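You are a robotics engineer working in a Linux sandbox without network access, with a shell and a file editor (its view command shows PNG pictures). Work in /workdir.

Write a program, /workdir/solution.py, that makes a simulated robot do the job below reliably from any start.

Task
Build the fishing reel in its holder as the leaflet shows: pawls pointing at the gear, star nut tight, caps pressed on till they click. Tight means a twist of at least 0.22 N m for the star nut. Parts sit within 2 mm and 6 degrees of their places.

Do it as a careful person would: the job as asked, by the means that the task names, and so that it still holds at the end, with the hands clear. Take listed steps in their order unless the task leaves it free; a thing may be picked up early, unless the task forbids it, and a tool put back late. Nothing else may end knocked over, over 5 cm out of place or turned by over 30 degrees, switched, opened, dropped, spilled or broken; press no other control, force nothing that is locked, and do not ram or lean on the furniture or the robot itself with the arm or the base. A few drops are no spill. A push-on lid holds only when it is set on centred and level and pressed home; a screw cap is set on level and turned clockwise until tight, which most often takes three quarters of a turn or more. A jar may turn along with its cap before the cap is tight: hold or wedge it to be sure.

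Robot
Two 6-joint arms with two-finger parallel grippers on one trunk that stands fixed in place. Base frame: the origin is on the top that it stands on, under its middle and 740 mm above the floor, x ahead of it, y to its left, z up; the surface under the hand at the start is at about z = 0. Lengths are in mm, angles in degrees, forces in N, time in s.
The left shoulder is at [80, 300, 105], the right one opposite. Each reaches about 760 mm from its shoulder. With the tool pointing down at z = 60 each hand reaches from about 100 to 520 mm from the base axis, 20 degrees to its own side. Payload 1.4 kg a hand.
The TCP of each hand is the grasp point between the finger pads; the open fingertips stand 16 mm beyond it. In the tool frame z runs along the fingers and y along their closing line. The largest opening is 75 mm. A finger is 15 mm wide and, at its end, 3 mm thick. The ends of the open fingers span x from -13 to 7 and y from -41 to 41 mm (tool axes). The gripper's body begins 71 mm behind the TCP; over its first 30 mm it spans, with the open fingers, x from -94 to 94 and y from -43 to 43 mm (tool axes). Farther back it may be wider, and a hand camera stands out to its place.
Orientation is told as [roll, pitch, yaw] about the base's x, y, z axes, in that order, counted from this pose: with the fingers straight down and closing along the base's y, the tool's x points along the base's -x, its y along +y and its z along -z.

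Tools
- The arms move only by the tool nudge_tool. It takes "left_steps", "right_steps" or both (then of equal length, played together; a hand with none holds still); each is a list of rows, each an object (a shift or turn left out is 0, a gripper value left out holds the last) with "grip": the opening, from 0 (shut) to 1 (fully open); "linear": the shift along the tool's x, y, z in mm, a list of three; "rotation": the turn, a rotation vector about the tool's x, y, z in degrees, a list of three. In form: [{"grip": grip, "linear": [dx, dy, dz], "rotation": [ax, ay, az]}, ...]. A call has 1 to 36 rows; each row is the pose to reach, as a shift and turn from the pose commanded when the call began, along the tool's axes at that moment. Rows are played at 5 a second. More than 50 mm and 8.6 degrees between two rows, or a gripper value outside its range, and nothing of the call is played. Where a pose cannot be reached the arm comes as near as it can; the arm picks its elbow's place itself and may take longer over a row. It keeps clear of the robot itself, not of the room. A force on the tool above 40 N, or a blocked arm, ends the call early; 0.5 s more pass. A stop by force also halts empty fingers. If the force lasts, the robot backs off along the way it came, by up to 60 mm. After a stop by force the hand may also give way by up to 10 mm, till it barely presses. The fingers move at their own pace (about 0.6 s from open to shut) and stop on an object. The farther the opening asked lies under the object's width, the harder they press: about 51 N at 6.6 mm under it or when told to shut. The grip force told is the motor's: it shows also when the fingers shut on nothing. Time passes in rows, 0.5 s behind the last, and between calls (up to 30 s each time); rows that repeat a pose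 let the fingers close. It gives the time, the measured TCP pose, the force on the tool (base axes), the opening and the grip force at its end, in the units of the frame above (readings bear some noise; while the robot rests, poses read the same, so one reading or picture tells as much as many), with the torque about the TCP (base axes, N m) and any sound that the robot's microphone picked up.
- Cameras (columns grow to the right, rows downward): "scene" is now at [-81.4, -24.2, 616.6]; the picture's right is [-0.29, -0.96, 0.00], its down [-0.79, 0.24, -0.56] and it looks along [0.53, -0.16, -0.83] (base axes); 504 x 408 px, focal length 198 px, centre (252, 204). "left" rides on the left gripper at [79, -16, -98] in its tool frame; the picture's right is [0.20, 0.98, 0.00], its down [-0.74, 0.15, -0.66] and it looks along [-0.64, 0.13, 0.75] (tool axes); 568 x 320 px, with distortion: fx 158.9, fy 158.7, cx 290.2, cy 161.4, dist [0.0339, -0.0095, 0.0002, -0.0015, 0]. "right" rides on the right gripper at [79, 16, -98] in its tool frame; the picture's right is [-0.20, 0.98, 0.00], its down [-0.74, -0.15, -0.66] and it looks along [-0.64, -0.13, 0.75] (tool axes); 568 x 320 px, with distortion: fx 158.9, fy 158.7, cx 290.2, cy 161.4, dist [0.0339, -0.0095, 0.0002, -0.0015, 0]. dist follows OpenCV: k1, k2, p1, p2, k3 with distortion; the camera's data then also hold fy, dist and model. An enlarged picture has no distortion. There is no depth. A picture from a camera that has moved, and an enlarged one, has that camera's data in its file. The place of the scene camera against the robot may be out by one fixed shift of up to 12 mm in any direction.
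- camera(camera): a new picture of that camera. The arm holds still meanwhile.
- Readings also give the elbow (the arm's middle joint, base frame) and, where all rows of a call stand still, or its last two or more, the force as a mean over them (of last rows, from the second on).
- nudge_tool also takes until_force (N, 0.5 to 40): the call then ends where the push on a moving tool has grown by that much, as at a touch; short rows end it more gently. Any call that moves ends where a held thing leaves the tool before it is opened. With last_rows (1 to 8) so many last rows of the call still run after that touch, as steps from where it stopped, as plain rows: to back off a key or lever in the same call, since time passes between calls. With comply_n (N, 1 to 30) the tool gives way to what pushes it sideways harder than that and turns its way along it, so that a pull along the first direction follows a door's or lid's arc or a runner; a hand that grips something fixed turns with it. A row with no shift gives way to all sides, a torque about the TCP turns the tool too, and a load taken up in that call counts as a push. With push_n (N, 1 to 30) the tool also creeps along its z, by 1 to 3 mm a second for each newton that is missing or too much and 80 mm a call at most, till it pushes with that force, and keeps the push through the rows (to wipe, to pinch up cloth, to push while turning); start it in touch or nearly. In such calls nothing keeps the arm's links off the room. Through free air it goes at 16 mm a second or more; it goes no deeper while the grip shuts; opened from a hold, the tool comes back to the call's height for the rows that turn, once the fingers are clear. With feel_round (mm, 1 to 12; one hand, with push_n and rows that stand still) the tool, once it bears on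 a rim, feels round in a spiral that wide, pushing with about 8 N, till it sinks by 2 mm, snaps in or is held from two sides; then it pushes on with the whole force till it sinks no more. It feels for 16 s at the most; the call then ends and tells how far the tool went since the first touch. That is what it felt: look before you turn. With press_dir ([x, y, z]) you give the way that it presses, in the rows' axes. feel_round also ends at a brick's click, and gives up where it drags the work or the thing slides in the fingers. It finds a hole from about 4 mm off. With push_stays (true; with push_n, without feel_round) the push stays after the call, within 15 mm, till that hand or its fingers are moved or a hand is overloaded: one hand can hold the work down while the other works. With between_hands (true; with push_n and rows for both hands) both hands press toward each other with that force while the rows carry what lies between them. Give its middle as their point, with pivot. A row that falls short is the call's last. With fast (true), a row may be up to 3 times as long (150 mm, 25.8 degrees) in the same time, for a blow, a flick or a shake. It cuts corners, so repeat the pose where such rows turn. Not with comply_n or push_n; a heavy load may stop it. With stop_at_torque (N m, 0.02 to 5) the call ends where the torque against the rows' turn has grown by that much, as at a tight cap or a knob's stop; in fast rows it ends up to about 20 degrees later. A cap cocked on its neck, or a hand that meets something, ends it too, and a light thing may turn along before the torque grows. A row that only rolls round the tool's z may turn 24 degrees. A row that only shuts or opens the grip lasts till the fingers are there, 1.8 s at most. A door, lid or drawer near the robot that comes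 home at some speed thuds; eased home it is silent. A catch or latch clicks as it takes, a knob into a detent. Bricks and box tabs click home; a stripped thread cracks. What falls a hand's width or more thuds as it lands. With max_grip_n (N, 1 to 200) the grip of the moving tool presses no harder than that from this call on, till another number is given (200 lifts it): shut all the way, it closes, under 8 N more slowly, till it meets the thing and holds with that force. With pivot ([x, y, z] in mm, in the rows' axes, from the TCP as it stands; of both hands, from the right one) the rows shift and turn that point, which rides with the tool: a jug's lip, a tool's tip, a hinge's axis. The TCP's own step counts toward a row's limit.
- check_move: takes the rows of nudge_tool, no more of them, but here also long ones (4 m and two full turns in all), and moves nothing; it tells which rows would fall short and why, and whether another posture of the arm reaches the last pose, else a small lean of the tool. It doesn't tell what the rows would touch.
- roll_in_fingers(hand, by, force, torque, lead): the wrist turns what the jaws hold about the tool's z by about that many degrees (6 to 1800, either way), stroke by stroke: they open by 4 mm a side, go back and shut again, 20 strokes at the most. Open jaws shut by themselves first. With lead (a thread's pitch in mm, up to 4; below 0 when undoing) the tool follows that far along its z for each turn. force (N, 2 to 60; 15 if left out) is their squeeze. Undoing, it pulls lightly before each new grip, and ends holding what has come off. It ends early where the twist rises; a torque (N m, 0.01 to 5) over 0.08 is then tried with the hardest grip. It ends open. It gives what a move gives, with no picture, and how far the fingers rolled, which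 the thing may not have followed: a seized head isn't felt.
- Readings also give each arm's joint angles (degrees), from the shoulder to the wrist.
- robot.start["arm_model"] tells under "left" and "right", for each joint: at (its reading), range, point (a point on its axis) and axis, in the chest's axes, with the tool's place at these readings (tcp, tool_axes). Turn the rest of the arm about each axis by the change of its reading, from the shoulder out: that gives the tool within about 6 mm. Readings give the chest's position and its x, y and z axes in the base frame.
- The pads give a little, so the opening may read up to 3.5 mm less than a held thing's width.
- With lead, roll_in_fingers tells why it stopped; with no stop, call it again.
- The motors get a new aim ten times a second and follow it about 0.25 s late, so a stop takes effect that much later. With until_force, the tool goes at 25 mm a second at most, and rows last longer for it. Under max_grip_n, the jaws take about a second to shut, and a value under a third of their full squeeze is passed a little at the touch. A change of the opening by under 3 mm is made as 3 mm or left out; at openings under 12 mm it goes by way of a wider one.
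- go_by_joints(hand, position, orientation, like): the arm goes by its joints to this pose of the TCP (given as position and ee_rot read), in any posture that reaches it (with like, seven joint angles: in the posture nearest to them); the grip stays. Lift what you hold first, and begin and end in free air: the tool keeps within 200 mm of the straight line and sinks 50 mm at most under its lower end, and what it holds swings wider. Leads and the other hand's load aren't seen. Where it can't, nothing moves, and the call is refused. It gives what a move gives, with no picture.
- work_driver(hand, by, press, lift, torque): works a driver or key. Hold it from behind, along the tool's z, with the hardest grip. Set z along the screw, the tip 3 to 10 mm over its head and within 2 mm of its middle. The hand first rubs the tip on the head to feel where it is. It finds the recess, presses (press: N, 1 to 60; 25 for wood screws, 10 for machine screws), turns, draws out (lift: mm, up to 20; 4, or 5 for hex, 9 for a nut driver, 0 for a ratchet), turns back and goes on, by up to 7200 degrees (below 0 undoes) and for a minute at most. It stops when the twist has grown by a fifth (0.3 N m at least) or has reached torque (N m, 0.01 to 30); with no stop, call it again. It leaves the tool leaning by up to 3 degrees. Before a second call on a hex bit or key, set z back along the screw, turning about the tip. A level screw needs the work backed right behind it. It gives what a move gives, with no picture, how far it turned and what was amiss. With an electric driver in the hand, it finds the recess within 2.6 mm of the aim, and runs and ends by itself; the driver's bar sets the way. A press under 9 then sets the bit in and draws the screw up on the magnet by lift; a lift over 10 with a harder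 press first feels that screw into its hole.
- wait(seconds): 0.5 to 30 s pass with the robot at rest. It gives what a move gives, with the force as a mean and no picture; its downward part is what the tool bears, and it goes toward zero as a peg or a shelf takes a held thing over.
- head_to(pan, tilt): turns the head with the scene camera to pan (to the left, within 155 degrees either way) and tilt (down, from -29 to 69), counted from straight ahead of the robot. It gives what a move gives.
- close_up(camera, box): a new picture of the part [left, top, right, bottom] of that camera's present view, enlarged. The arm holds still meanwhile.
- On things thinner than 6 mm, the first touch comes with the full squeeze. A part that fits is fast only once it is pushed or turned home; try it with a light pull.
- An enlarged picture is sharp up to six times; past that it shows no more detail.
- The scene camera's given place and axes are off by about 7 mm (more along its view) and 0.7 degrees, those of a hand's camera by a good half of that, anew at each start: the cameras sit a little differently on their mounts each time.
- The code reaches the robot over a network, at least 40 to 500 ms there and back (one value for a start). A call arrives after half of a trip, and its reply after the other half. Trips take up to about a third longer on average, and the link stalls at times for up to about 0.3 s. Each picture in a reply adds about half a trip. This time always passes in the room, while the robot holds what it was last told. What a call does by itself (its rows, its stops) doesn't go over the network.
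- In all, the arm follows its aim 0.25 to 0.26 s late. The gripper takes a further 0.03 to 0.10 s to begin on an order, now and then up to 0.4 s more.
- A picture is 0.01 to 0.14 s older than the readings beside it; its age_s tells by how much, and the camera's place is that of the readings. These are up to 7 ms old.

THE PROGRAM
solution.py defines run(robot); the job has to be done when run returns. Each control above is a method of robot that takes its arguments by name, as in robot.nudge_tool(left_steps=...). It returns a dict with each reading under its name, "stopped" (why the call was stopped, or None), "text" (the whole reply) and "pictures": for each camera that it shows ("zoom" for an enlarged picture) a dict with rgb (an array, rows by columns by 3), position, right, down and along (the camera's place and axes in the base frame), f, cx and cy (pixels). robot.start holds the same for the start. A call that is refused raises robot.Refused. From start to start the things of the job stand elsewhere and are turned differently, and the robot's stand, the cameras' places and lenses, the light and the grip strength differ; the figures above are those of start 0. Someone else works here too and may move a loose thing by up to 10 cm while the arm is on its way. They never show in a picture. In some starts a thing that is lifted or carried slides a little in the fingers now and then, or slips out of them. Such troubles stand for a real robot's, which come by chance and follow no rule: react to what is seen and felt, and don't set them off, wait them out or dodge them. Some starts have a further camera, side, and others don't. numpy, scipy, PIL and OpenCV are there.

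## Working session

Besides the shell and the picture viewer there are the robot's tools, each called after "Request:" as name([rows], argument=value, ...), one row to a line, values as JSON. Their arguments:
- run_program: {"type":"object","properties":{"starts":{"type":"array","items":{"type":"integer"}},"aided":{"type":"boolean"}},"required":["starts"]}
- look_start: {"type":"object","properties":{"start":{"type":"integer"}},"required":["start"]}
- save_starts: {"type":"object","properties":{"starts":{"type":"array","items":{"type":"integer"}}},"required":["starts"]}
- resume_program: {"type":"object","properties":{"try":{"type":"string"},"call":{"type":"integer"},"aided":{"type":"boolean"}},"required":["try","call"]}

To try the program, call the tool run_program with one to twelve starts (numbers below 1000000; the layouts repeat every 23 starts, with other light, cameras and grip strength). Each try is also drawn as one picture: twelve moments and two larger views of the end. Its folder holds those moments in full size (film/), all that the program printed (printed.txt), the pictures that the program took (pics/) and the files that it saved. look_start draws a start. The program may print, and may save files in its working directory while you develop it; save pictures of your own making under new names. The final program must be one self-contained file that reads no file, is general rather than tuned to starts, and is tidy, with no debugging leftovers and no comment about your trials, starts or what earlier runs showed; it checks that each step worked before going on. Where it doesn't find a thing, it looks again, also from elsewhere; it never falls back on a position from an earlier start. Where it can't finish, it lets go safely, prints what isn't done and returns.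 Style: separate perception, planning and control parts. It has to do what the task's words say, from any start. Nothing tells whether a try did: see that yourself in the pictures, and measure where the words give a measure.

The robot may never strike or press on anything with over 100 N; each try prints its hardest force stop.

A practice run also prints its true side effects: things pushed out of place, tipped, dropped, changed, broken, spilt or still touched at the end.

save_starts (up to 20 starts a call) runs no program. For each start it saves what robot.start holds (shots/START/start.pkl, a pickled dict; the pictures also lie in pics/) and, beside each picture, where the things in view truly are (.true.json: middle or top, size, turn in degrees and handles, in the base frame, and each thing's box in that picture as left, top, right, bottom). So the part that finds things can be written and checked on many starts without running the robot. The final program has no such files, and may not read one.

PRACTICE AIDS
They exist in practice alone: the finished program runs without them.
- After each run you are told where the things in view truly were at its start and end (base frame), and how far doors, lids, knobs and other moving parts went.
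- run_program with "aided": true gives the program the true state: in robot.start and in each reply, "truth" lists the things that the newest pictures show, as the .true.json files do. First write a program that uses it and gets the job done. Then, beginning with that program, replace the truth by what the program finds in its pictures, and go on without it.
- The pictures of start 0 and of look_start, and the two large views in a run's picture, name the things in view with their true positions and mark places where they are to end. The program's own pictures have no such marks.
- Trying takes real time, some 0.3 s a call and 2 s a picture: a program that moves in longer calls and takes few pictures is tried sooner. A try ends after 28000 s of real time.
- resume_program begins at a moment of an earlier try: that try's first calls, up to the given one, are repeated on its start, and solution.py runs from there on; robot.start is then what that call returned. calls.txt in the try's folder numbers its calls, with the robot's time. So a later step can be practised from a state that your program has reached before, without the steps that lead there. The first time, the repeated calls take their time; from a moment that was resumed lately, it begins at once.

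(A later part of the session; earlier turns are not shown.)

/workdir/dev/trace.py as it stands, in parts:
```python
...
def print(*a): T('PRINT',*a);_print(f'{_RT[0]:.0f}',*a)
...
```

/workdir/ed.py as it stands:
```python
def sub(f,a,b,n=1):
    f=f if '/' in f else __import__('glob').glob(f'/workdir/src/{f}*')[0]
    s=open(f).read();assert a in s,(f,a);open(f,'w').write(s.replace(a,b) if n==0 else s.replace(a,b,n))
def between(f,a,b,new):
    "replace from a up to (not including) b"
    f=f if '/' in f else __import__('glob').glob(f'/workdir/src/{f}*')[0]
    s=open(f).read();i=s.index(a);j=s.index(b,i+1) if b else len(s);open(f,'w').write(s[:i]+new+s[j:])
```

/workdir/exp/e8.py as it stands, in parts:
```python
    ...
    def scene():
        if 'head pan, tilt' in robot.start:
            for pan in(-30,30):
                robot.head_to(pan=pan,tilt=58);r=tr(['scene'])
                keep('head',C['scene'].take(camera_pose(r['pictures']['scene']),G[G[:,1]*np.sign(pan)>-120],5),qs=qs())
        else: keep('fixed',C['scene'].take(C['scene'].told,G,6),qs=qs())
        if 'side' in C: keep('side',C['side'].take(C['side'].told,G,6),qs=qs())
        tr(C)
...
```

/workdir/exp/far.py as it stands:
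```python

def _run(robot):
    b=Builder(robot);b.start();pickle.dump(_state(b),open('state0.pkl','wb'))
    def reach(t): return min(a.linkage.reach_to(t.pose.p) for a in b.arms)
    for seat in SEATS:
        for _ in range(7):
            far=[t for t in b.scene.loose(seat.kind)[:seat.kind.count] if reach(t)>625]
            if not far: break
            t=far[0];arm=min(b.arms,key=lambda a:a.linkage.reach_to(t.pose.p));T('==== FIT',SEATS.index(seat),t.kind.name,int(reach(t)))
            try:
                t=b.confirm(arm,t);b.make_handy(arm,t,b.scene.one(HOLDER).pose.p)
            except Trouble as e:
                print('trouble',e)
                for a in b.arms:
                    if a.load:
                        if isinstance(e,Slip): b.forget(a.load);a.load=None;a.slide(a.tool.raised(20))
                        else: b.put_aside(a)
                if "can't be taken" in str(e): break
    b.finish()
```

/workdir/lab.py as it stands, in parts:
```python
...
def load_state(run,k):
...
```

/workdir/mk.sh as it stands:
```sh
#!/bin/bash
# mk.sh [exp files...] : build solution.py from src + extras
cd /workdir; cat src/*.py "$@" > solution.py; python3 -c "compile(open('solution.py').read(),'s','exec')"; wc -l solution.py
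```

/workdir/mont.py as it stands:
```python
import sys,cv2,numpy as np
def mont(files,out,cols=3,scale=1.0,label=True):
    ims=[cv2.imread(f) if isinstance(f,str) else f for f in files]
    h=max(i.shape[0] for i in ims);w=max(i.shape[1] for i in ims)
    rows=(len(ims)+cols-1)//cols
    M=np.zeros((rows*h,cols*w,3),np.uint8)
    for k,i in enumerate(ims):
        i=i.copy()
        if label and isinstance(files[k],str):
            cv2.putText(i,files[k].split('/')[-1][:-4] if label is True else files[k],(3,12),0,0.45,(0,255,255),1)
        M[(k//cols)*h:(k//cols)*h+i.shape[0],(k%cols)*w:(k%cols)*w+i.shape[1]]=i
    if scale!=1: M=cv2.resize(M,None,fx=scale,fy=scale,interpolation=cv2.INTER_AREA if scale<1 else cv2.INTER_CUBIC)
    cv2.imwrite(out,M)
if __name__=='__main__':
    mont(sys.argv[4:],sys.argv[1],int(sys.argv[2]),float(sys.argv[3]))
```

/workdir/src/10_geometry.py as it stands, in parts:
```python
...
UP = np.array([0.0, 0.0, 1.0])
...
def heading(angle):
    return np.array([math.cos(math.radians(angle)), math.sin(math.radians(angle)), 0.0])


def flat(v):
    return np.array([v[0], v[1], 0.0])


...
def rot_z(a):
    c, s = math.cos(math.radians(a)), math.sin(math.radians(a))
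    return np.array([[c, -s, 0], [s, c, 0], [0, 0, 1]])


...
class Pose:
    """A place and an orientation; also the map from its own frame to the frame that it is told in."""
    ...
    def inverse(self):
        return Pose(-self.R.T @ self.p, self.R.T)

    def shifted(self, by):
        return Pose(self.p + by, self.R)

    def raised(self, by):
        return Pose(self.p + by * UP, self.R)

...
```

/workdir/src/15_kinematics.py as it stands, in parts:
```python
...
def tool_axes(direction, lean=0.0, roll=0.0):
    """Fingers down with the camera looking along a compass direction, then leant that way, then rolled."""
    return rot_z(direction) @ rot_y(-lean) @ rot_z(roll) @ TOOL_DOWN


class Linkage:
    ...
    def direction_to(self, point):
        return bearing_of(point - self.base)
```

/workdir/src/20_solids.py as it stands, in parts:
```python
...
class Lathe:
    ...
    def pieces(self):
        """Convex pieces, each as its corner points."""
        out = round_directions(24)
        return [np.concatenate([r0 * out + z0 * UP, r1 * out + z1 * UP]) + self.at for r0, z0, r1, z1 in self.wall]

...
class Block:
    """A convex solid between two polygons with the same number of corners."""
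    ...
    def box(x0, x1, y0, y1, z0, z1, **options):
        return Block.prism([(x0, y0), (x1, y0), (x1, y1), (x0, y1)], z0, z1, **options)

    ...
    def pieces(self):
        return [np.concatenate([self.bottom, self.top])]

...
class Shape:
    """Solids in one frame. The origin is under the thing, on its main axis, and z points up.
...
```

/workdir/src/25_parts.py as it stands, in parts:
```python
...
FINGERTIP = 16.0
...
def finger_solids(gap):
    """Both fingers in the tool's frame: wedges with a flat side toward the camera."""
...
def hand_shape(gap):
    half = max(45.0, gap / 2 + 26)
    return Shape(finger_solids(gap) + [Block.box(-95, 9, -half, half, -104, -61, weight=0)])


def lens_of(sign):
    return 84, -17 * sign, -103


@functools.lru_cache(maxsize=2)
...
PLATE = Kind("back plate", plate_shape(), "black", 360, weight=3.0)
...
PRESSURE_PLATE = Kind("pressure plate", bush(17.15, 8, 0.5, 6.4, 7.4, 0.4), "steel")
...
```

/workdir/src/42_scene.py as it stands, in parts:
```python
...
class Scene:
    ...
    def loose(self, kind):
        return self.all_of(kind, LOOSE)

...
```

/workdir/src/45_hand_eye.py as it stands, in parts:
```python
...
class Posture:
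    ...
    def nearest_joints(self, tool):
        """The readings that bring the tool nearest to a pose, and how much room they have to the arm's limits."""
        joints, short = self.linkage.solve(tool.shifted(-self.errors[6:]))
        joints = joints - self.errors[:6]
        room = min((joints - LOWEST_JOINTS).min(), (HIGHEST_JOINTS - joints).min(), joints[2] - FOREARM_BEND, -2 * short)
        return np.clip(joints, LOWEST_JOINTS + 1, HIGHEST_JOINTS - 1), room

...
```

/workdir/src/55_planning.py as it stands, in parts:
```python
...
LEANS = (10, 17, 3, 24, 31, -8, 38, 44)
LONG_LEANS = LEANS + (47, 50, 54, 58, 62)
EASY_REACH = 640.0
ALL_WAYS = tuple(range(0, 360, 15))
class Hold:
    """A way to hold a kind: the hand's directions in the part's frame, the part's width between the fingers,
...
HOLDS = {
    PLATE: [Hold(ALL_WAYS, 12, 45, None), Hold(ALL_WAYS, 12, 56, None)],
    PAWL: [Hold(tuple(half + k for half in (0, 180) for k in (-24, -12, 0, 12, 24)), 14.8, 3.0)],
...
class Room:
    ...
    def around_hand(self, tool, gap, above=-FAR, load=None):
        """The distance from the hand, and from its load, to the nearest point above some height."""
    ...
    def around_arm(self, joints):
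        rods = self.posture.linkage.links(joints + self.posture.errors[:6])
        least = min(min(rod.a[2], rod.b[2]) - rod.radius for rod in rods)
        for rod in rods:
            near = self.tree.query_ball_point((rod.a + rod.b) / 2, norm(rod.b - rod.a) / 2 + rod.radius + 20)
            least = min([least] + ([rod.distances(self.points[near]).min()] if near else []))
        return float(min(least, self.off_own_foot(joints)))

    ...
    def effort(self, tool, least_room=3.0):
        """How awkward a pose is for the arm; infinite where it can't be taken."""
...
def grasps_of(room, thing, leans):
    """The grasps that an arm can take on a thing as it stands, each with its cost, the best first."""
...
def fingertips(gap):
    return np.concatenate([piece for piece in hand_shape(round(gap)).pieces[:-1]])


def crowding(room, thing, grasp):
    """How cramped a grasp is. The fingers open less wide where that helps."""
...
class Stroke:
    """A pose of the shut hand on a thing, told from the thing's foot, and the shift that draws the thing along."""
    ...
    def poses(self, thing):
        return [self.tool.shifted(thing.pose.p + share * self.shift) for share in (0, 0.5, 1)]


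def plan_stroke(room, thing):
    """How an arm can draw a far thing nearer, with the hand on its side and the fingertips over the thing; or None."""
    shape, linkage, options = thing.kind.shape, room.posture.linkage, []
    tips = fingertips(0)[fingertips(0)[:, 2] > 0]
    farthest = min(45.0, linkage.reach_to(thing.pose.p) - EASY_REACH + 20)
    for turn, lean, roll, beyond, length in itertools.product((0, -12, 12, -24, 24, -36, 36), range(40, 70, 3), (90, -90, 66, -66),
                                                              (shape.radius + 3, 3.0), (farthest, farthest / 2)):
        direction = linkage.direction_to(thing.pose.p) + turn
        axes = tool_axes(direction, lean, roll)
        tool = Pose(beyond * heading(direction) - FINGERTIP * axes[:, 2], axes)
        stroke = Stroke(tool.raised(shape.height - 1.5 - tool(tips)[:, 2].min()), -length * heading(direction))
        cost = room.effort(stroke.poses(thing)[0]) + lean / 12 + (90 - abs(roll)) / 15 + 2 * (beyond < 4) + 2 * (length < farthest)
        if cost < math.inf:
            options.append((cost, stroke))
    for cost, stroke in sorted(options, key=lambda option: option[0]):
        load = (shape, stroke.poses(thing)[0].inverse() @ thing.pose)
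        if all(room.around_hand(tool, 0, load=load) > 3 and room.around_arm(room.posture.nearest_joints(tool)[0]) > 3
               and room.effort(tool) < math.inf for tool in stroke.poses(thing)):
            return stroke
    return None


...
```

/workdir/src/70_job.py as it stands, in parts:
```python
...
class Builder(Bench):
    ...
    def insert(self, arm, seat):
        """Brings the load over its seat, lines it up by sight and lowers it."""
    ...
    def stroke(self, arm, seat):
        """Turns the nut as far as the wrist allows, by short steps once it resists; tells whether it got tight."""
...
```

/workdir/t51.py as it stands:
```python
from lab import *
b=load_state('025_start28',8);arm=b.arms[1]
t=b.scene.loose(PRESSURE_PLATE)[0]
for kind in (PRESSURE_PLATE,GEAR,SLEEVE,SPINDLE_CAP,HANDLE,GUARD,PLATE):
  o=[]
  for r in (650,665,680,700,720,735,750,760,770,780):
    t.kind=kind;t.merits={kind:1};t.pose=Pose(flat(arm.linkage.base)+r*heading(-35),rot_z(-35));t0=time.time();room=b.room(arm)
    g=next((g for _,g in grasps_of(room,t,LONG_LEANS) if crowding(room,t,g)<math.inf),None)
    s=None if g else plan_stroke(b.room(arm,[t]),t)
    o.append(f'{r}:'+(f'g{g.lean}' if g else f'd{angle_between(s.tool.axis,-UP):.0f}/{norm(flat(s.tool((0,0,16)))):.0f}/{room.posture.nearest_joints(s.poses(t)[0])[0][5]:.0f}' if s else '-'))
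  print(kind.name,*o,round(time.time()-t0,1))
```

```bash
cd /workdir && cat > t52.py <<'EOF'
from lab import *
b=load_state('025_start28',8);arm=b.arms[1];print(arm.posture.errors)
room=b.room(arm)
for zero in (0,1):
  if zero: arm.posture.errors*=0
  for z,roll in ((8,90),(12,-90),(56,0),(70,0)):
    o=[]
    for lean in range(46,86,3):
        ax=tool_axes(-35,lean,roll)
        rs=[r for r in range(640,820) if room.effort(Pose(flat(arm.linkage.base)+r*heading(-35)+z*UP-16*ax[:,2],ax))<math.inf]
        o.append(f'{lean}:{rs[-1] if rs else 0}')
    print(z,roll,*o)
t=b.scene.loose(PRESSURE_PLATE)[0];t.kind=PLATE;t.merits={PLATE:1};t.pose=Pose(flat(arm.linkage.base)+725*heading(-35),rot_z(-35));room=b.room(arm)
for c,g in grasps_of(room,t,LONG_LEANS)[:6]:
    tool=t.pose@g.part.inverse();print(c,g.lean,g.way,g.hold.height,crowding(room,t,g),room.around_hand(tool,24,50),room.around_arm(room.posture.nearest_joints(tool)[0]))
EOF
python3 t52.py; sed -n 25,50p src/15_kinematics.py
```

```text
[ 0.01  0.3  -0.25 -2.8  -0.53  1.06 -9.85  1.96  3.2 ]
8 90 46:701 49:712 52:722 55:731 58:739 61:747 64:753 67:759 70:764 73:768 76:770 79:772 82:773 85:773
12 -90 46:701 49:712 52:722 55:731 58:740 61:747 64:754 67:760 70:765 73:768 76:771 79:773 82:774 85:774
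56 0 46:654 49:668 52:680 55:693 58:705 61:716 64:726 67:736 70:745 73:753 76:760 79:767 82:772 85:776
70 0 46:649 49:663 52:676 55:689 58:701 61:713 64:723 67:734 70:743 73:751 76:759 79:765 82:771 85:776
8 90 46:710 49:721 52:731 55:740 58:749 61:756 64:763 67:769 70:773 73:777 76:780 79:782 82:783 85:783
12 -90 46:710 49:720 52:730 55:740 58:748 61:756 64:763 67:769 70:774 73:778 76:780 79:782 82:783 85:783
56 0 46:662 49:676 52:689 55:701 58:713 61:724 64:735 67:745 70:754 73:762 76:769 79:776 82:781 85:786
70 0 46:658 49:671 52:684 55:697 58:709 61:721 64:732 67:742 70:751 73:760 76:768 79:774 82:780 85:785

    def chain(self, q):
        """The shoulder, elbow, pitch and wrist points, and the tool's pose."""
        turn = rot_z(q[0])
        shoulder = self.base + SHOULDER_OUT * turn[:, 0]
        elbow = shoulder + UPPER_ARM * turn @ rot_y(q[1])[:, 2]
        pitch = elbow + FOREARM * turn @ rot_y(q[1] + q[2] - FOREARM_BEND)[:, 2]
        link = turn @ rot_y(q[1] + q[2] + q[3])
        wrist = pitch + WRIST_LINK * link[:, 2]
        axes = link @ rot_x(-q[4]) @ rot_z(q[5])
        return shoulder, elbow, pitch, wrist, Pose(wrist + axes @ WRIST_TO_TCP, axes)

    def links(self, q):
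        """The arm from the shoulder to the back of the hand, as rods."""
        shoulder, elbow, pitch, wrist, tool = self.chain(q)
        bend = elbow + 60 * rot_z(q[0]) @ rot_y(q[1] + q[2] - 90)[:, 2]
        return [Capsule(shoulder, elbow, 44), Capsule(elbow, bend, 50), Capsule(bend, pitch, 38),
                Capsule(pitch, wrist, 44), Capsule(wrist, wrist + 40 * tool.axis, 46)]

    def tool(self, q):
        return self.chain(q)[4]

    def solve(self, pose):
        """Joint angles for a pose, and by how much the arm is too short for it."""
        wrist = pose.p - pose.R @ WRIST_TO_TCP - self.base
        turn = bearing_of(wrist)
```

```bash
cd /workdir && cat > /tmp/e4.py <<'EOF'
import sys; sys.path.insert(0,'/workdir')
from ed import *
sub('55','(47, 50, 54, 58, 62)','(47, 50, 54, 58, 62, 66, 70)')
sub('55','Hold(ALL_WAYS, 12, 56, None)','Hold(ALL_WAYS, 12, 60, None)')
between('25','    half = max(45.0','\n\n\ndef lens_of','''    rack, body = (max(least, gap / 2 + 26) for least in (36.0, 43.0))
    return Shape(finger_solids(gap) + [Block.box(-95, 9, -rack, rack, -71, -61, weight=0),
                                       Block.box(-95, 9, -body, body, -104, -71, weight=0)])''')
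sub('55','hand_shape(round(gap)).pieces[:-1]','hand_shape(round(gap)).pieces[:-2]')
between('55','    for turn, lean, roll, beyond, length in','    for cost, stroke in sorted','''    holds = {shape.radius + 3: 0, 3.0: 2, -3.0: 4}
    for turn, lean, roll, beyond in itertools.product((0, -12, 12, -24, 24, -36, 36), range(40, 75, 2), (90, -90, 66, -66), holds):
        direction = linkage.direction_to(thing.pose.p) + turn
        axes = tool_axes(direction, lean, roll)
        tool = Pose(beyond * heading(direction) - FINGERTIP * axes[:, 2], axes)
        tool = tool.raised(shape.height - 1 - tool(tips)[:, 2].min())
        cost = room.effort(tool.shifted(thing.pose.p)) + lean / 12 + (90 - abs(roll)) / 15 + holds[beyond]
        if cost < math.inf:
            options += [(cost + 2 / share, Stroke(tool, -share * farthest * heading(direction))) for share in (1, 0.5)]
''')
sub('55','room.around_hand(tool, 0, load=load) > 3 and','room.around_hand(tool, 0, load=load) > 1.5 and')
sub('55','''    for cost, stroke in sorted(options, key=lambda option: option[0]):
        load = (shape, stroke.poses(thing)[0].inverse() @ thing.pose)
        if all(room.around_hand(tool, 0, load=load) > 1.5 and room.around_arm(room.posture.nearest_joints(tool)[0]) > 3
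               and room.effort(tool) < math.inf for tool in stroke.poses(thing)):
            return stroke
''','''    for least, (_, stroke) in itertools.product((6.0, 1.5), sorted(options, key=lambda option: option[0])):
        load = (shape, stroke.poses(thing)[0].inverse() @ thing.pose)
        if all(room.around_hand(tool, 0, load=load) > least and room.around_arm(room.posture.nearest_joints(tool)[0]) > 3
               and room.effort(tool) < math.inf for tool in stroke.poses(thing)):
            return stroke
''')
EOF
python3 /tmp/e4.py; ./mk.sh dev/trace.py exp/far.py; python3 t51.py
```

```text
2841 solution.py
pressure plate 650:g44 665:g47 680:d48/20/86 700:d50/20/96 720:d60/20/87 735:d64/20/94 750:d62/3/94 760:d64/3/94 770:d68/3/93 780:- 0.1
gear 650:g47 665:d44/20/86 680:d48/20/86 700:d50/20/96 720:d60/20/87 735:d66/20/87 750:d62/3/94 760:d66/3/94 770:d68/3/93 780:- 0.1
sleeve 650:g44 665:g47 680:d46/13/86 700:d52/13/87 720:d58/13/87 735:d60/13/95 750:d68/13/93 760:d68/3/93 770:d68/3/93 780:- 0.1
spindle cap 650:g44 665:g47 680:d46/13/86 700:d48/12/96 720:d58/13/87 735:d60/12/95 750:d68/12/93 760:d68/3/93 770:d68/3/93 780:- 0.1
handle 650:g47 665:g50 680:g54 700:d52/12/87 720:d58/12/87 735:d60/12/95 750:d68/12/93 760:d74/12/92 770:d74/3/92 780:d74/3/92 0.1
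line guard 650:g47 665:g50 680:g54 700:g58 720:d64/28/87 735:d68/28/93 750:d66/3/87 760:d68/3/93 770:d74/3/92 780:d74/3/92 0.1
back plate 650:g47 665:g50 680:g54 700:g62 720:g66 735:g70 750:d70/3/88 760:d74/3/88 770:d74/3/92 780:- 0.1
```

Request:
run_program(starts=[0,4,7,9,10,11,12,14,15,16,18,20], aided=true)

```text
start 0: the program ran to its end; ended at 285 s after 194 calls; force stops 0; side effects: none; picture: runs/026_start0/film.png
truly, at the start (base frame, mm): reel back plate middle [184.0, -76.0, 49.0], turned 140.0 degrees; check pawl middle [107.0, 82.0, 5.0], turned -32.0 degrees; ratchet gear middle [70.0, 152.0, 5.0], turned 41.0 degrees; ball bearing middle [520.0, -95.0, 4.0], turned 180.0 degrees; line spool middle [628.0, -484.0, 29.0], turned 125.0 degrees; ball bearing middle [349.0, -14.0, 4.0], turned -120.0 degrees; cork washer middle [633.0, -281.0, 17.0], turned -59.0 degrees; pressure plate middle [353.0, -442.0, 4.0], turned 97.0 degrees; spacer sleeve middle [815.0, -326.0, 6.0], turned -22.0 degrees; reel handle middle [764.0, -285.0, 13.0], turned 85.0 degrees; reel handle middle [571.0, -165.0, 13.0], turned -42.0 degrees; line guard middle [391.0, -70.0, 21.0], turned 149.0 degrees; star nut middle [455.0, -388.0, 6.0], turned 153.0 degrees; spindle cap middle [687.0, -345.0, 7.0], turned 49.0 degrees; handle cap middle [493.0, -63.0, 7.0], turned 124.0 degrees; sea line box middle [354.0, 354.0, 55.0], turned -37.0 degrees
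truly, at the end (base frame, mm): reel back plate middle [184.0, -76.0, 49.0], turned 140.0 degrees; ratchet gear middle [70.0, 152.0, 5.0], turned 41.0 degrees; ball bearing middle [520.0, -95.0, 4.0], turned 180.0 degrees; line spool middle [628.0, -484.0, 29.0], turned 125.0 degrees; ball bearing middle [349.0, -14.0, 4.0], turned -120.0 degrees; cork washer middle [633.0, -281.0, 17.0], turned -59.0 degrees; pressure plate middle [353.0, -442.0, 4.0], turned 97.0 degrees; spacer sleeve middle [676.0, -315.0, 6.0], turned -30.0 degrees; reel handle middle [196.0, 62.0, 13.0], turned 175.0 degrees; reel handle middle [571.0, -165.0, 13.0], turned -42.0 degrees; line guard middle [391.0, -70.0, 21.0], turned 149.0 degrees; star nut middle [455.0, -388.0, 6.0], turned 153.0 degrees; spindle cap middle [344.0, -360.0, 7.0], turned 36.0 degrees; handle cap middle [256.0, 100.0, 7.0], turned -21.0 degrees; handle cap middle [493.0, -63.0, 7.0], turned 124.0 degrees; sea line box middle [354.0, 354.0, 55.0], turned -37.0 degrees

start 4: the program ran to its end; ended at 70 s after 56 calls; force stops 0; side effects: reel plate is still touched; picture: runs/026_start4/film.png
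truly, at the start (base frame, mm): reel back plate middle [785.0, 308.0, 49.0], turned -43.0 degrees; check pawl middle [471.0, 322.0, 5.0], turned 72.0 degrees; check pawl middle [480.0, 479.0, 5.0], turned 35.0 degrees; ratchet gear middle [610.0, 314.0, 5.0], turned -20.0 degrees; line spool middle [134.0, 76.0, 29.0], turned 108.0 degrees; ball bearing middle [494.0, 33.0, 4.0], turned -143.0 degrees; cork washer middle [380.0, -3.0, 17.0], turned -151.0 degrees; spacer sleeve middle [314.0, -176.0, 6.0], turned -171.0 degrees; reel handle middle [443.0, 54.0, 13.0], turned 82.0 degrees; line guard middle [264.0, 463.0, 21.0], turned -77.0 degrees; spindle cap middle [218.0, -295.0, 7.0], turned -25.0 degrees; handle cap middle [662.0, 248.0, 7.0], turned -76.0 degrees; handle cap middle [478.0, 188.0, 7.0], turned -121.0 degrees; reel grease box middle [325.0, -396.0, 30.0], turned -137.0 degrees; washer rest middle [380.0, -3.0, 8.0], turned -151.0 degrees; leaflet middle [581.0, -71.0, 133.0], turned -133.0 degrees
truly, at the end (base frame, mm): reel back plate middle [789.0, 308.0, 64.0], turned -43.0 degrees; check pawl middle [471.0, 322.0, 5.0], turned 72.0 degrees; check pawl middle [480.0, 479.0, 5.0], turned 35.0 degrees; ratchet gear middle [610.0, 314.0, 5.0], turned -20.0 degrees; line spool middle [134.0, 76.0, 29.0], turned 108.0 degrees; ball bearing middle [494.0, 33.0, 4.0], turned -143.0 degrees; cork washer middle [380.0, -3.0, 17.0], turned -151.0 degrees; reel handle middle [443.0, 54.0, 13.0], turned 82.0 degrees; line guard middle [264.0, 463.0, 21.0], turned -77.0 degrees; handle cap middle [662.0, 248.0, 7.0], turned -76.0 degrees; handle cap middle [478.0, 188.0, 7.0], turned -121.0 degrees; sea line box middle [919.0, 212.0, 55.0],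 turned -127.0 degrees; reel grease box middle [325.0, -396.0, 30.0], turned -137.0 degrees; leaflet middle [-171.0, -833.0, 133.0], turned -135.0 degrees; leaflet middle [581.0, -71.0, 133.0], turned -133.0 degrees; lantern hood middle [-361.0, -544.0, 18.0], turned -135.0 degrees
70 trouble the back plate can't be set down
70 ine 2743, in _
    def _(old,s,arm,p,*a): T('SET_DOWN',arm.side,p.p);return old(s,arm,p,*a)
                                                             ~~~^^^^^^^^^^^^
  File "solution.py", line 2377, in set_down
    raise Trouble(f"the {arm.load.kind.name} can't be set down")
<run_path>.Trouble: the back plate can't be set down

During handling of the above exception, another exception occurred:

Traceback (most recent call last):
  File "solution.py", line 2820, in run
    try: _resume(_Robot(robot),*_RESUME) if _RESUME else _run(_Robot(robot))
                                                         ~~~~^^^^^^^^^^^^^^^
  File "solution.py", line 2839, in _run
    else: b.put_aside(a)
          ~~~~~~~~~~~^^^
  File "solution.py", line 2309, in put_aside
    raise Stuck(f"there is no free place for the {arm.load.kind.name}")
<run_path>.Stuck: there is no free place for the back plate

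start 7: the program ran to its end; ended at 191 s after 168 calls; force stops 0; side effects: none; picture: runs/026_start7/film.png
truly, at the start (base frame, mm): reel back plate middle [789.0, 315.0, 49.0], turned -47.0 degrees; check pawl middle [598.0, 294.0, 5.0], turned 11.0 degrees; ratchet gear middle [711.0, 413.0, 5.0], turned -67.0 degrees; ball bearing middle [469.0, 189.0, 4.0], turned 110.0 degrees; line spool middle [172.0, 192.0, 29.0], turned -115.0 degrees; ball bearing middle [534.0, 221.0, 4.0], turned -72.0 degrees; cork washer middle [193.0, -16.0, 17.0], turned -148.0 degrees; pressure plate middle [165.0, -93.0, 4.0], turned -107.0 degrees; spacer sleeve middle [88.0, -29.0, 6.0], turned -91.0 degrees; reel handle middle [325.0, 298.0, 13.0], turned 5.0 degrees; reel handle middle [316.0, -10.0, 13.0], turned 24.0 degrees; line guard middle [420.0, 260.0, 21.0], turned 2.0 degrees; star nut middle [220.0, -220.0, 6.0], turned -32.0 degrees; spindle cap middle [89.0, -180.0, 7.0], turned -81.0 degrees; handle cap middle [613.0, 227.0, 7.0], turned -149.0 degrees; handle cap middle [514.0, 144.0, 7.0], turned -72.0 degrees
truly, at the end (base frame, mm): reel back plate middle [790.0, 315.0, 49.0], turned -47.0 degrees; check pawl middle [598.0, 294.0, 5.0], turned 11.0 degrees; check pawl middle [620.0, 555.0, 5.0], turned -96.0 degrees; ratchet gear middle [403.0, 352.0, 5.0], turned -66.0 degrees; ball bearing middle [469.0, 189.0, 4.0], turned 110.0 degrees; line spool middle [172.0, 192.0, 29.0], turned -115.0 degrees; cork washer middle [193.0, -16.0, 17.0], turned -148.0 degrees; pressure plate middle [165.0, -93.0, 4.0], turned -107.0 degrees; spacer sleeve middle [88.0, -29.0, 6.0], turned -91.0 degrees; reel handle middle [325.0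, 298.0, 13.0], turned 5.0 degrees; reel handle middle [316.0, -10.0, 13.0], turned 24.0 degrees; line guard middle [420.0, 260.0, 21.0], turned 2.0 degrees; star nut middle [220.0, -220.0, 6.0], turned -32.0 degrees; spindle cap middle [89.0, -180.0, 7.0], turned -81.0 degrees; handle cap middle [613.0, 227.0, 7.0], turned -149.0 degrees; handle cap middle [514.0, 144.0, 7.0], turned -72.0 degrees
92 trouble the back plate isn't where it was
97 trouble the back plate isn't where it was
102 trouble the back plate isn't where it was
108 trouble the back plate isn't where it was
112 trouble the back plate isn't where it was
118 trouble the back plate isn't where it was
122 trouble the back plate isn't where it was

start 9: the program ran to its end; ended at 86 s after 74 calls; force stops 0; side effects: none; picture: runs/026_start9/film.png
truly, at the start (base frame, mm): reel back plate middle [292.0, 389.0, 49.0], turned 36.0 degrees; check pawl middle [543.0, 375.0, 5.0], turned -83.0 degrees; ratchet gear middle [800.0, 451.0, 5.0], turned 116.0 degrees; ball bearing middle [665.0, 303.0, 4.0], turned 121.0 degrees; line spool middle [165.0, 75.0, 29.0], turned -117.0 degrees; ball bearing middle [431.0, 330.0, 4.0], turned 83.0 degrees; cork washer middle [434.0, 21.0, 17.0], turned -165.0 degrees; pressure plate middle [106.0, -55.0, 4.0], turned -143.0 degrees; spacer sleeve middle [335.0, -89.0, 6.0], turned -141.0 degrees; reel handle middle [76.0, -20.0, 13.0], turned -64.0 degrees; reel handle middle [291.0, -211.0, 13.0], turned -99.0 degrees; line guard middle [500.0, 332.0, 21.0], turned 142.0 degrees; star nut middle [201.0, -129.0, 6.0], turned -76.0 degrees; spindle cap middle [33.0, -104.0, 7.0], turned -124.0 degrees; handle cap middle [503.0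, 121.0, 7.0], turned 160.0 degrees; handle cap middle [529.0, 172.0, 7.0], turned 109.0 degrees
truly, at the end (base frame, mm): reel back plate middle [292.0, 389.0, 49.0], turned 36.0 degrees; check pawl middle [543.0, 375.0, 5.0], turned -83.0 degrees; ratchet gear middle [800.0, 451.0, 5.0], turned 116.0 degrees; ball bearing middle [665.0, 303.0, 4.0], turned 121.0 degrees; line spool middle [165.0, 75.0, 29.0], turned -117.0 degrees; ball bearing middle [431.0, 330.0, 4.0], turned 83.0 degrees; cork washer middle [434.0, 21.0, 17.0], turned -165.0 degrees; pressure plate middle [106.0, -55.0, 4.0], turned -143.0 degrees; spacer sleeve middle [335.0, -89.0, 6.0], turned -141.0 degrees; reel handle middle [76.0, -20.0, 13.0], turned -64.0 degrees; reel handle middle [291.0, -211.0, 13.0], turned -99.0 degrees; line guard middle [500.0, 332.0, 21.0], turned 142.0 degrees; star nut middle [201.0, -129.0, 6.0], turned -76.0 degrees; spindle cap middle [33.0, -104.0, 7.0], turned -124.0 degrees; handle cap middle [503.0, 121.0, 7.0], turned 160.0 degrees; leaflet middle [-171.0, -833.0, 133.0], turned -135.0 degrees

start 10: the program ran to its end; ended at 143 s after 104 calls; force stops 0; side effects: reel bearing is still touched; picture: runs/026_start10/film.png
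truly, at the start (base frame, mm): reel back plate middle [289.0, 393.0, 49.0], turned 110.0 degrees; check pawl middle [403.0, 592.0, 5.0], turned -135.0 degrees; ratchet gear middle [668.0, 274.0, 5.0], turned 112.0 degrees; ball bearing middle [524.0, 406.0, 4.0], turned 43.0 degrees; line spool middle [197.0, 113.0, 29.0], turned 45.0 degrees; cork washer middle [383.0, 91.0, 17.0], turned -147.0 degrees; pressure plate middle [251.0, -5.0, 4.0], turned 45.0 degrees; spacer sleeve middle [158.0, -69.0, 6.0], turned -12.0 degrees; reel handle middle [341.0, 30.0, 13.0], turned -22.0 degrees; reel handle middle [329.0, -28.0, 13.0], turned -150.0 degrees; line guard middle [742.0, 413.0, 21.0], turned -97.0 degrees; star nut middle [140.0, 15.0, 6.0], turned -105.0 degrees; spindle cap middle [110.0, -54.0, 7.0], turned -76.0 degrees; handle cap middle [629.0, 379.0, 7.0], turned -168.0 degrees; handle cap middle [526.0, 165.0, 7.0], turned 5.0 degrees; reel grease box middle [325.0, -325.0, 30.0], turned -137.0 degrees
truly, at the end (base frame, mm): reel back plate middle [289.0, 393.0, 49.0], turned 110.0 degrees; check pawl middle [403.0, 592.0, 5.0], turned -135.0 degrees; ratchet gear middle [668.0, 274.0, 5.0], turned 112.0 degrees; line spool middle [197.0, 113.0, 29.0], turned 45.0 degrees; ball bearing middle [700.0, 453.0, 13.0], turned 67.0 degrees; cork washer middle [383.0, 91.0, 17.0], turned -147.0 degrees; pressure plate middle [251.0, -5.0, 4.0], turned 45.0 degrees; spacer sleeve middle [158.0, -69.0, 6.0], turned -12.0 degrees; reel handle middle [341.0, 30.0, 13.0], turned -22.0 degrees; reel handle middle [329.0, -28.0, 13.0], turned -150.0 degrees; line guard middle [742.0, 413.0, 21.0], turned -97.0 degrees; star nut middle [140.0, 15.0,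 6.0], turned -105.0 degrees; spindle cap middle [110.0, -54.0, 7.0], turned -76.0 degrees; handle cap middle [629.0, 379.0, 7.0], turned -168.0 degrees; handle cap middle [526.0, 165.0, 7.0], turned 5.0 degrees; sea line box middle [919.0, 283.0, 55.0], turned -127.0 degrees
143 trouble the bearing can't be set down
143 py", line 2743, in _
    def _(old,s,arm,p,*a): T('SET_DOWN',arm.side,p.p);return old(s,arm,p,*a)
                                                             ~~~^^^^^^^^^^^^
  File "solution.py", line 2377, in set_down
    raise Trouble(f"the {arm.load.kind.name} can't be set down")
<run_path>.Trouble: the bearing can't be set down

During handling of the above exception, another exception occurred:

Traceback (most recent call last):
  File "solution.py", line 2820, in run
    try: _resume(_Robot(robot),*_RESUME) if _RESUME else _run(_Robot(robot))
                                                         ~~~~^^^^^^^^^^^^^^^
  File "solution.py", line 2839, in _run
    else: b.put_aside(a)
          ~~~~~~~~~~~^^^
  File "solution.py", line 2309, in put_aside
    raise Stuck(f"there is no free place for the {arm.load.kind.name}")
<run_path>.Stuck: there is no free place for the bearing

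start 11: the program ran to its end; ended at 164 s after 121 calls; force stops 0; side effects: none; picture: runs/026_start11/film.png
truly, at the start (base frame, mm): reel back plate middle [274.0, 338.0, 49.0], turned -87.0 degrees; check pawl middle [581.0, 389.0, 5.0], turned -118.0 degrees; ratchet gear middle [576.0, 323.0, 5.0], turned 32.0 degrees; ball bearing middle [781.0, 350.0, 4.0], turned -79.0 degrees; line spool middle [123.0, 106.0, 29.0], turned -12.0 degrees; ball bearing middle [656.0, 252.0, 4.0], turned 144.0 degrees; cork washer middle [404.0, -52.0, 17.0], turned -133.0 degrees; pressure plate middle [228.0, -249.0, 4.0], turned 138.0 degrees; reel handle middle [250.0, 139.0, 13.0], turned 158.0 degrees; reel handle middle [265.0, 56.0, 13.0], turned 50.0 degrees; line guard middle [459.0, 333.0, 21.0], turned 78.0 degrees; star nut middle [123.0, -56.0, 6.0], turned -25.0 degrees; spindle cap middle [163.0, -205.0, 7.0], turned -167.0 degrees; handle cap middle [620.0, 186.0, 7.0], turned -23.0 degrees; handle cap middle [478.0, 132.0, 7.0], turned -141.0 degrees; reel grease box middle [325.0, -396.0, 30.0], turned -137.0 degrees
truly, at the end (base frame, mm): reel back plate middle [274.0, 338.0, 49.0], turned -87.0 degrees; check pawl middle [581.0, 389.0, 5.0], turned -118.0 degrees; ratchet gear middle [576.0, 323.0, 5.0], turned 32.0 degrees; ball bearing middle [271.0, -18.0, 4.0], turned -149.0 degrees; line spool middle [123.0, 106.0, 29.0], turned -12.0 degrees; ball bearing middle [656.0, 252.0, 4.0], turned 144.0 degrees; cork washer middle [404.0, -52.0, 17.0], turned -133.0 degrees; pressure plate middle [228.0, -249.0, 4.0], turned 138.0 degrees; spacer sleeve middle [315.0, -80.0, 6.0], turned -80.0 degrees; reel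 handle middle [250.0, 139.0, 13.0], turned 158.0 degrees; reel handle middle [265.0, 56.0, 13.0], turned 50.0 degrees; line guard middle [459.0, 333.0, 21.0], turned 78.0 degrees; star nut middle [123.0, -56.0, 6.0], turned -25.0 degrees; spindle cap middle [163.0, -205.0, 7.0], turned -167.0 degrees; handle cap middle [478.0, 132.0, 7.0], turned -141.0 degrees; reel grease box middle [325.0, -396.0, 30.0], turned -137.0 degrees

start 12: the program ran to its end; ended at 423 s after 261 calls; force stops 0; side effects: none; picture: runs/026_start12/film.png
truly, at the start (base frame, mm): reel back plate middle [644.0, 414.0, 49.0], turned 135.0 degrees; check pawl middle [549.0, 505.0, 5.0], turned 43.0 degrees; ratchet gear middle [785.0, 312.0, 5.0], turned -136.0 degrees; line spool middle [150.0, 110.0, 29.0], turned 67.0 degrees; ball bearing middle [692.0, 260.0, 4.0], turned -128.0 degrees; cork washer middle [399.0, 53.0, 17.0], turned -134.0 degrees; pressure plate middle [314.0, -162.0, 4.0], turned 52.0 degrees; spacer sleeve middle [229.0, 200.0, 6.0], turned -172.0 degrees; reel handle middle [335.0, -45.0, 13.0], turned -75.0 degrees; reel handle middle [163.0, 285.0, 13.0], turned 151.0 degrees; line guard middle [506.0, 448.0, 21.0], turned 0.0 degrees; star nut middle [279.0, -78.0, 6.0], turned 3.0 degrees; spindle cap middle [211.0, -211.0, 7.0], turned -180.0 degrees; handle cap middle [479.0, 293.0, 7.0], turned -23.0 degrees; handle cap middle [521.0, 210.0, 7.0], turned -164.0 degrees; reel grease box middle [325.0, -325.0, 30.0], turned -137.0 degrees
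truly, at the end (base frame, mm): reel back plate middle [382.0, 473.0, 49.0], turned 135.0 degrees; check pawl middle [549.0, 505.0, 5.0], turned 43.0 degrees; ratchet gear middle [785.0, 312.0, 5.0], turned -136.0 degrees; ball bearing middle [250.0, 12.0, 4.0], turned 179.0 degrees; line spool middle [150.0, 110.0, 29.0], turned 67.0 degrees; ball bearing middle [289.0, 86.0, 4.0], turned -114.0 degrees; cork washer middle [399.0, 53.0, 17.0], turned -134.0 degrees; pressure plate middle [314.0, -162.0, 4.0], turned 52.0 degrees; spacer sleeve middle [229.0, 200.0, 6.0], turned -172.0 degrees; reel handle middle [335.0, -45.0, 13.0], turned -75.0 degrees; reel handle middle [163.0, 285.0, 13.0], turned 151.0 degrees; line guard middle [506.0, 448.0, 21.0], turned 0.0 degrees; star nut middle [279.0, -78.0, 6.0], turned 3.0 degrees; spindle cap middle [211.0, -211.0, 7.0], turned -180.0 degrees; handle cap middle [479.0, 293.0, 7.0], turned -23.0 degrees; handle cap middle [521.0, 210.0, 7.0], turned -164.0 degrees

start 14: the program ran to its end; ended at 168 s after 122 calls; force stops 0; side effects: none; picture: runs/026_start14/film.png
truly, at the start (base frame, mm): reel back plate middle [283.0, -56.0, 49.0], turned 144.0 degrees; ratchet gear middle [230.0, 55.0, 5.0], turned 12.0 degrees; ball bearing middle [518.0, -33.0, 4.0], turned -66.0 degrees; line spool middle [245.0, -412.0, 29.0], turned -128.0 degrees; ball bearing middle [376.0, 87.0, 4.0], turned 37.0 degrees; cork washer middle [654.0, -231.0, 17.0], turned -65.0 degrees; pressure plate middle [803.0, -274.0, 4.0], turned 171.0 degrees; spacer sleeve middle [476.0, -356.0, 6.0], turned -77.0 degrees; reel handle middle [311.0, -286.0, 13.0], turned -98.0 degrees; reel handle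 middle [551.0, -538.0, 13.0], turned -55.0 degrees; line guard middle [168.0, -3.0, 21.0], turned -137.0 degrees; star nut middle [431.0, -445.0, 6.0], turned -55.0 degrees; handle cap middle [490.0, -74.0, 7.0], turned -85.0 degrees; handle cap middle [502.0, -265.0, 7.0], turned -47.0 degrees; sea line box middle [354.0, 354.0, 55.0], turned -37.0 degrees; washer rest middle [654.0, -231.0, 8.0], turned -65.0 degrees
truly, at the end (base frame, mm): reel back plate middle [283.0, -56.0, 49.0], turned 144.0 degrees; check pawl middle [105.0, -100.0, 5.0], turned -148.0 degrees; check pawl middle [158.0, -251.0, 5.0], turned -47.0 degrees; ratchet gear middle [230.0, 55.0, 5.0], turned 12.0 degrees; ball bearing middle [518.0, -33.0, 4.0], turned -66.0 degrees; line spool middle [245.0, -412.0, 29.0], turned -128.0 degrees; ball bearing middle [376.0, 87.0, 4.0], turned 37.0 degrees; cork washer middle [654.0, -231.0, 17.0], turned -65.0 degrees; pressure plate middle [680.0, -277.0, 4.0], turned 169.0 degrees; spacer sleeve middle [476.0, -356.0, 6.0], turned -77.0 degrees; reel handle middle [311.0, -286.0, 13.0], turned -98.0 degrees; line guard middle [168.0, -3.0, 21.0], turned -137.0 degrees; star nut middle [431.0, -445.0, 6.0], turned -55.0 degrees; spindle cap middle [579.0, -511.0, 7.0], turned -38.0 degrees; handle cap middle [490.0, -74.0, 7.0], turned -85.0 degrees; sea line box middle [354.0, 354.0, 55.0], turned -37.0 degrees

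start 15: the program ran to its end; ended at 119 s after 82 calls; force stops 0; side effects: none; picture: runs/026_start15/film.png
truly, at the start (base frame, mm): reel back plate middle [258.0, -54.0, 49.0], turned 128.0 degrees; line spool middle [345.0, -383.0, 29.0], turned 36.0 degrees; cork washer middle [597.0, -292.0, 17.0], turned -63.0 degrees; pressure plate middle [540.0, -113.0, 4.0], turned -140.0 degrees; spacer sleeve middle [518.0, -477.0, 6.0], turned 75.0 degrees; reel handle middle [807.0, -388.0, 13.0], turned 93.0 degrees; line guard middle [264.0, -317.0, 21.0], turned -64.0 degrees; star nut middle [545.0, -349.0, 6.0], turned -165.0 degrees; spindle cap middle [740.0, -485.0, 7.0], turned 51.0 degrees; handle cap middle [338.0, 88.0, 7.0], turned -114.0 degrees; handle cap middle [420.0, -1.0, 7.0], turned -26.0 degrees; sea line box middle [354.0, 354.0, 55.0], turned -37.0 degrees; washer rest middle [597.0, -292.0, 8.0], turned -63.0 degrees; leaflet middle [647.0, -29.0, 133.0], turned -44.0 degrees
truly, at the end (base frame, mm): reel back plate middle [258.0, -54.0, 49.0], turned 128.0 degrees; line spool middle [345.0, -383.0, 29.0], turned 36.0 degrees; cork washer middle [597.0, -292.0, 17.0], turned -63.0 degrees; pressure plate middle [540.0, -113.0, 4.0], turned -140.0 degrees; reel handle middle [807.0, -388.0, 13.0], turned 93.0 degrees; line guard middle [264.0, -317.0, 21.0], turned -64.0 degrees; spindle cap middle [654.0, -465.0, 7.0], turned 50.0 degrees; handle cap middle [338.0, 88.0, 7.0], turned -114.0 degrees; handle cap middle [420.0, -1.0, 7.0], turned -26.0 degrees; sea line box middle [354.0, 354.0, 55.0], turned -37.0 degrees
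94 trouble the handle isn't where it was
97 trouble the handle isn't where it was
100 trouble the handle isn't where it was
103 trouble the handle isn't where it was
106 trouble the handle isn't where it was
109 trouble the handle isn't where it was

start 16: the program ran to its end; ended at 140 s after 93 calls; force stops 0; side effects: reel bearing is still touched; picture: runs/026_start16/film.png
truly, at the start (base frame, mm): reel back plate middle [515.0, 390.0, 49.0], turned -135.0 degrees; check pawl middle [385.0, 499.0, 5.0], turned 14.0 degrees; check pawl middle [408.0, 448.0, 5.0], turned -116.0 degrees; ratchet gear middle [607.0, 600.0, 5.0], turned -6.0 degrees; ball bearing middle [706.0, 514.0, 4.0], turned 160.0 degrees; line spool middle [240.0, 133.0, 29.0], turned 130.0 degrees; cork washer middle [343.0, 35.0, 17.0], turned -152.0 degrees; pressure plate middle [218.0, -174.0, 4.0], turned 113.0 degrees; spacer sleeve middle [175.0, -35.0, 6.0], turned 66.0 degrees; reel handle middle [433.0, 75.0, 13.0], turned 141.0 degrees; reel handle middle [64.0, 67.0, 13.0], turned 129.0 degrees; line guard middle [647.0, 319.0, 21.0], turned 119.0 degrees; star nut middle [29.0, 161.0, 6.0], turned 158.0 degrees; spindle cap middle [103.0, -151.0, 7.0], turned -24.0 degrees; handle cap middle [608.0, 294.0, 7.0], turned 70.0 degrees; handle cap middle [428.0, 358.0, 7.0], turned -142.0 degrees
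truly, at the end (base frame, mm): reel back plate middle [515.0, 390.0, 49.0], turned -135.0 degrees; check pawl middle [385.0, 499.0, 5.0], turned 14.0 degrees; check pawl middle [408.0, 448.0, 5.0], turned -116.0 degrees; ratchet gear middle [607.0, 600.0, 5.0], turned -6.0 degrees; ball bearing middle [707.0, 515.0, 19.0], turned 160.0 degrees; line spool middle [240.0, 133.0, 29.0], turned 130.0 degrees; cork washer middle [343.0, 35.0, 17.0], turned -152.0 degrees; pressure plate middle [218.0, -174.0, 4.0], turned 113.0 degrees; spacer sleeve middle [175.0, -35.0, 6.0], turned 66.0 degrees; reel handle middle [433.0, 75.0, 13.0], turned 141.0 degrees; reel handle middle [64.0, 67.0, 13.0], turned 129.0 degrees; line guard middle [647.0, 319.0, 21.0], turned 119.0 degrees; star nut middle [29.0, 161.0, 6.0], turned 158.0 degrees; spindle cap middle [103.0, -151.0, 7.0], turned -24.0 degrees; handle cap middle [608.0, 294.0, 7.0], turned 70.0 degrees; handle cap middle [428.0, 358.0, 7.0], turned -142.0 degrees
139 trouble the bearing can't be set down
139 py", line 2743, in _
    def _(old,s,arm,p,*a): T('SET_DOWN',arm.side,p.p);return old(s,arm,p,*a)
                                                             ~~~^^^^^^^^^^^^
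  File "solution.py", line 2377, in set_down
    raise Trouble(f"the {arm.load.kind.name} can't be set down")
<run_path>.Trouble: the bearing can't be set down

During handling of the above exception, another exception occurred:

Traceback (most recent call last):
  File "solution.py", line 2820, in run
    try: _resume(_Robot(robot),*_RESUME) if _RESUME else _run(_Robot(robot))
                                                         ~~~~^^^^^^^^^^^^^^^
  File "solution.py", line 2839, in _run
    else: b.put_aside(a)
          ~~~~~~~~~~~^^^
  File "solution.py", line 2309, in put_aside
    raise Stuck(f"there is no free place for the {arm.load.kind.name}")
<run_path>.Stuck: there is no free place for the bearing

start 18: the program ran to its end; ended at 235 s after 123 calls; force stops 0; side effects: none; picture: runs/026_start18/film.png
truly, at the start (base frame, mm): reel back plate middle [247.0, -50.0, 49.0], turned -45.0 degrees; ratchet gear middle [311.0, 157.0, 5.0], turned 108.0 degrees; ball bearing middle [284.0, -193.0, 4.0], turned 125.0 degrees; line spool middle [304.0, -324.0, 29.0], turned -6.0 degrees; ball bearing middle [364.0, -76.0, 4.0], turned -73.0 degrees; cork washer middle [553.0, -268.0, 17.0], turned -22.0 degrees; pressure plate middle [559.0, -575.0, 4.0], turned 113.0 degrees; spacer sleeve middle [435.0, -362.0, 6.0], turned -123.0 degrees; reel handle middle [663.0, -247.0, 13.0], turned 66.0 degrees; reel handle middle [626.0, -418.0, 13.0], turned 170.0 degrees; line guard middle [364.0, 116.0, 21.0], turned 108.0 degrees; star nut middle [645.0, -343.0, 6.0], turned -41.0 degrees; spindle cap middle [823.0, -376.0, 7.0], turned -57.0 degrees; handle cap middle [430.0, 51.0, 7.0], turned -30.0 degrees; handle cap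 middle [515.0, -113.0, 7.0], turned -88.0 degrees; sea line box middle [354.0, 353.0, 55.0], turned -37.0 degrees
truly, at the end (base frame, mm): reel back plate middle [247.0, -50.0, 49.0], turned -45.0 degrees; ratchet gear middle [311.0, 157.0, 5.0], turned 108.0 degrees; ball bearing middle [284.0, -193.0, 4.0], turned 125.0 degrees; line spool middle [304.0, -324.0, 29.0], turned -6.0 degrees; ball bearing middle [364.0, -76.0, 4.0], turned -73.0 degrees; cork washer middle [553.0, -268.0, 17.0], turned -22.0 degrees; pressure plate middle [559.0, -575.0, 4.0], turned 113.0 degrees; spacer sleeve middle [435.0, -362.0, 6.0], turned -123.0 degrees; reel handle middle [663.0, -247.0, 13.0], turned 66.0 degrees; reel handle middle [626.0, -418.0, 13.0], turned 170.0 degrees; line guard middle [364.0, 116.0, 21.0], turned 108.0 degrees; star nut middle [645.0, -343.0, 6.0], turned -41.0 degrees; spindle cap middle [700.0, -371.0, 7.0], turned -57.0 degrees; handle cap middle [430.0, 51.0, 7.0], turned -30.0 degrees; handle cap middle [515.0, -113.0, 7.0], turned -88.0 degrees; sea line box middle [354.0, 353.0, 55.0], turned -37.0 degrees

start 20: the program ran to its end; ended at 162 s after 121 calls; force stops 0; side effects: none; picture: runs/026_start20/film.png
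truly, at the start (base frame, mm): reel back plate middle [228.0, -49.0, 49.0], turned -40.0 degrees; check pawl middle [70.0, -145.0, 5.0], turned 10.0 degrees; ratchet gear middle [321.0, 212.0, 5.0], turned 134.0 degrees; ball bearing middle [415.0, -12.0, 4.0], turned 173.0 degrees; line spool middle [278.0, -343.0, 29.0], turned 136.0 degrees; ball bearing middle [111.0, -182.0, 4.0], turned -167.0 degrees; cork washer middle [578.0, -173.0, 17.0], turned -45.0 degrees; pressure plate middle [625.0, -294.0, 4.0], turned -134.0 degrees; spacer sleeve middle [344.0, -451.0, 6.0], turned -116.0 degrees; reel handle middle [525.0, -335.0, 13.0], turned -172.0 degrees; reel handle middle [546.0, -286.0, 13.0], turned 42.0 degrees; line guard middle [170.0, -226.0, 21.0], turned 43.0 degrees; spindle cap middle [790.0, -351.0, 7.0], turned 123.0 degrees; handle cap middle [373.0, 93.0, 7.0], turned -55.0 degrees; sea line box middle [354.0, 354.0, 55.0], turned -37.0 degrees; washer rest middle [578.0, -173.0, 8.0], turned -45.0 degrees
truly, at the end (base frame, mm): reel back plate middle [228.0, -49.0, 49.0], turned -40.0 degrees; check pawl middle [70.0, -145.0, 5.0], turned 10.0 degrees; ratchet gear middle [321.0, 212.0, 5.0], turned 134.0 degrees; ball bearing middle [415.0, -12.0, 4.0], turned 173.0 degrees; line spool middle [278.0, -343.0, 29.0], turned 136.0 degrees; ball bearing middle [111.0, -182.0, 4.0], turned -167.0 degrees; cork washer middle [578.0, -173.0, 17.0], turned -45.0 degrees; pressure plate middle [625.0, -294.0, 4.0], turned -134.0 degrees; spacer sleeve middle [344.0, -451.0, 6.0], turned -116.0 degrees; reel handle middle [525.0, -335.0, 13.0], turned -172.0 degrees; reel handle middle [546.0, -286.0, 13.0], turned 42.0 degrees; line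 guard middle [170.0, -226.0, 21.0], turned 43.0 degrees; star nut middle [591.0, -489.0, 6.0], turned -62.0 degrees; spindle cap middle [443.0, -383.0, 7.0], turned 143.0 degrees; handle cap middle [373.0, 93.0, 7.0], turned -55.0 degrees; sea line box middle [354.0, 354.0, 55.0], turned -37.0 degrees
```

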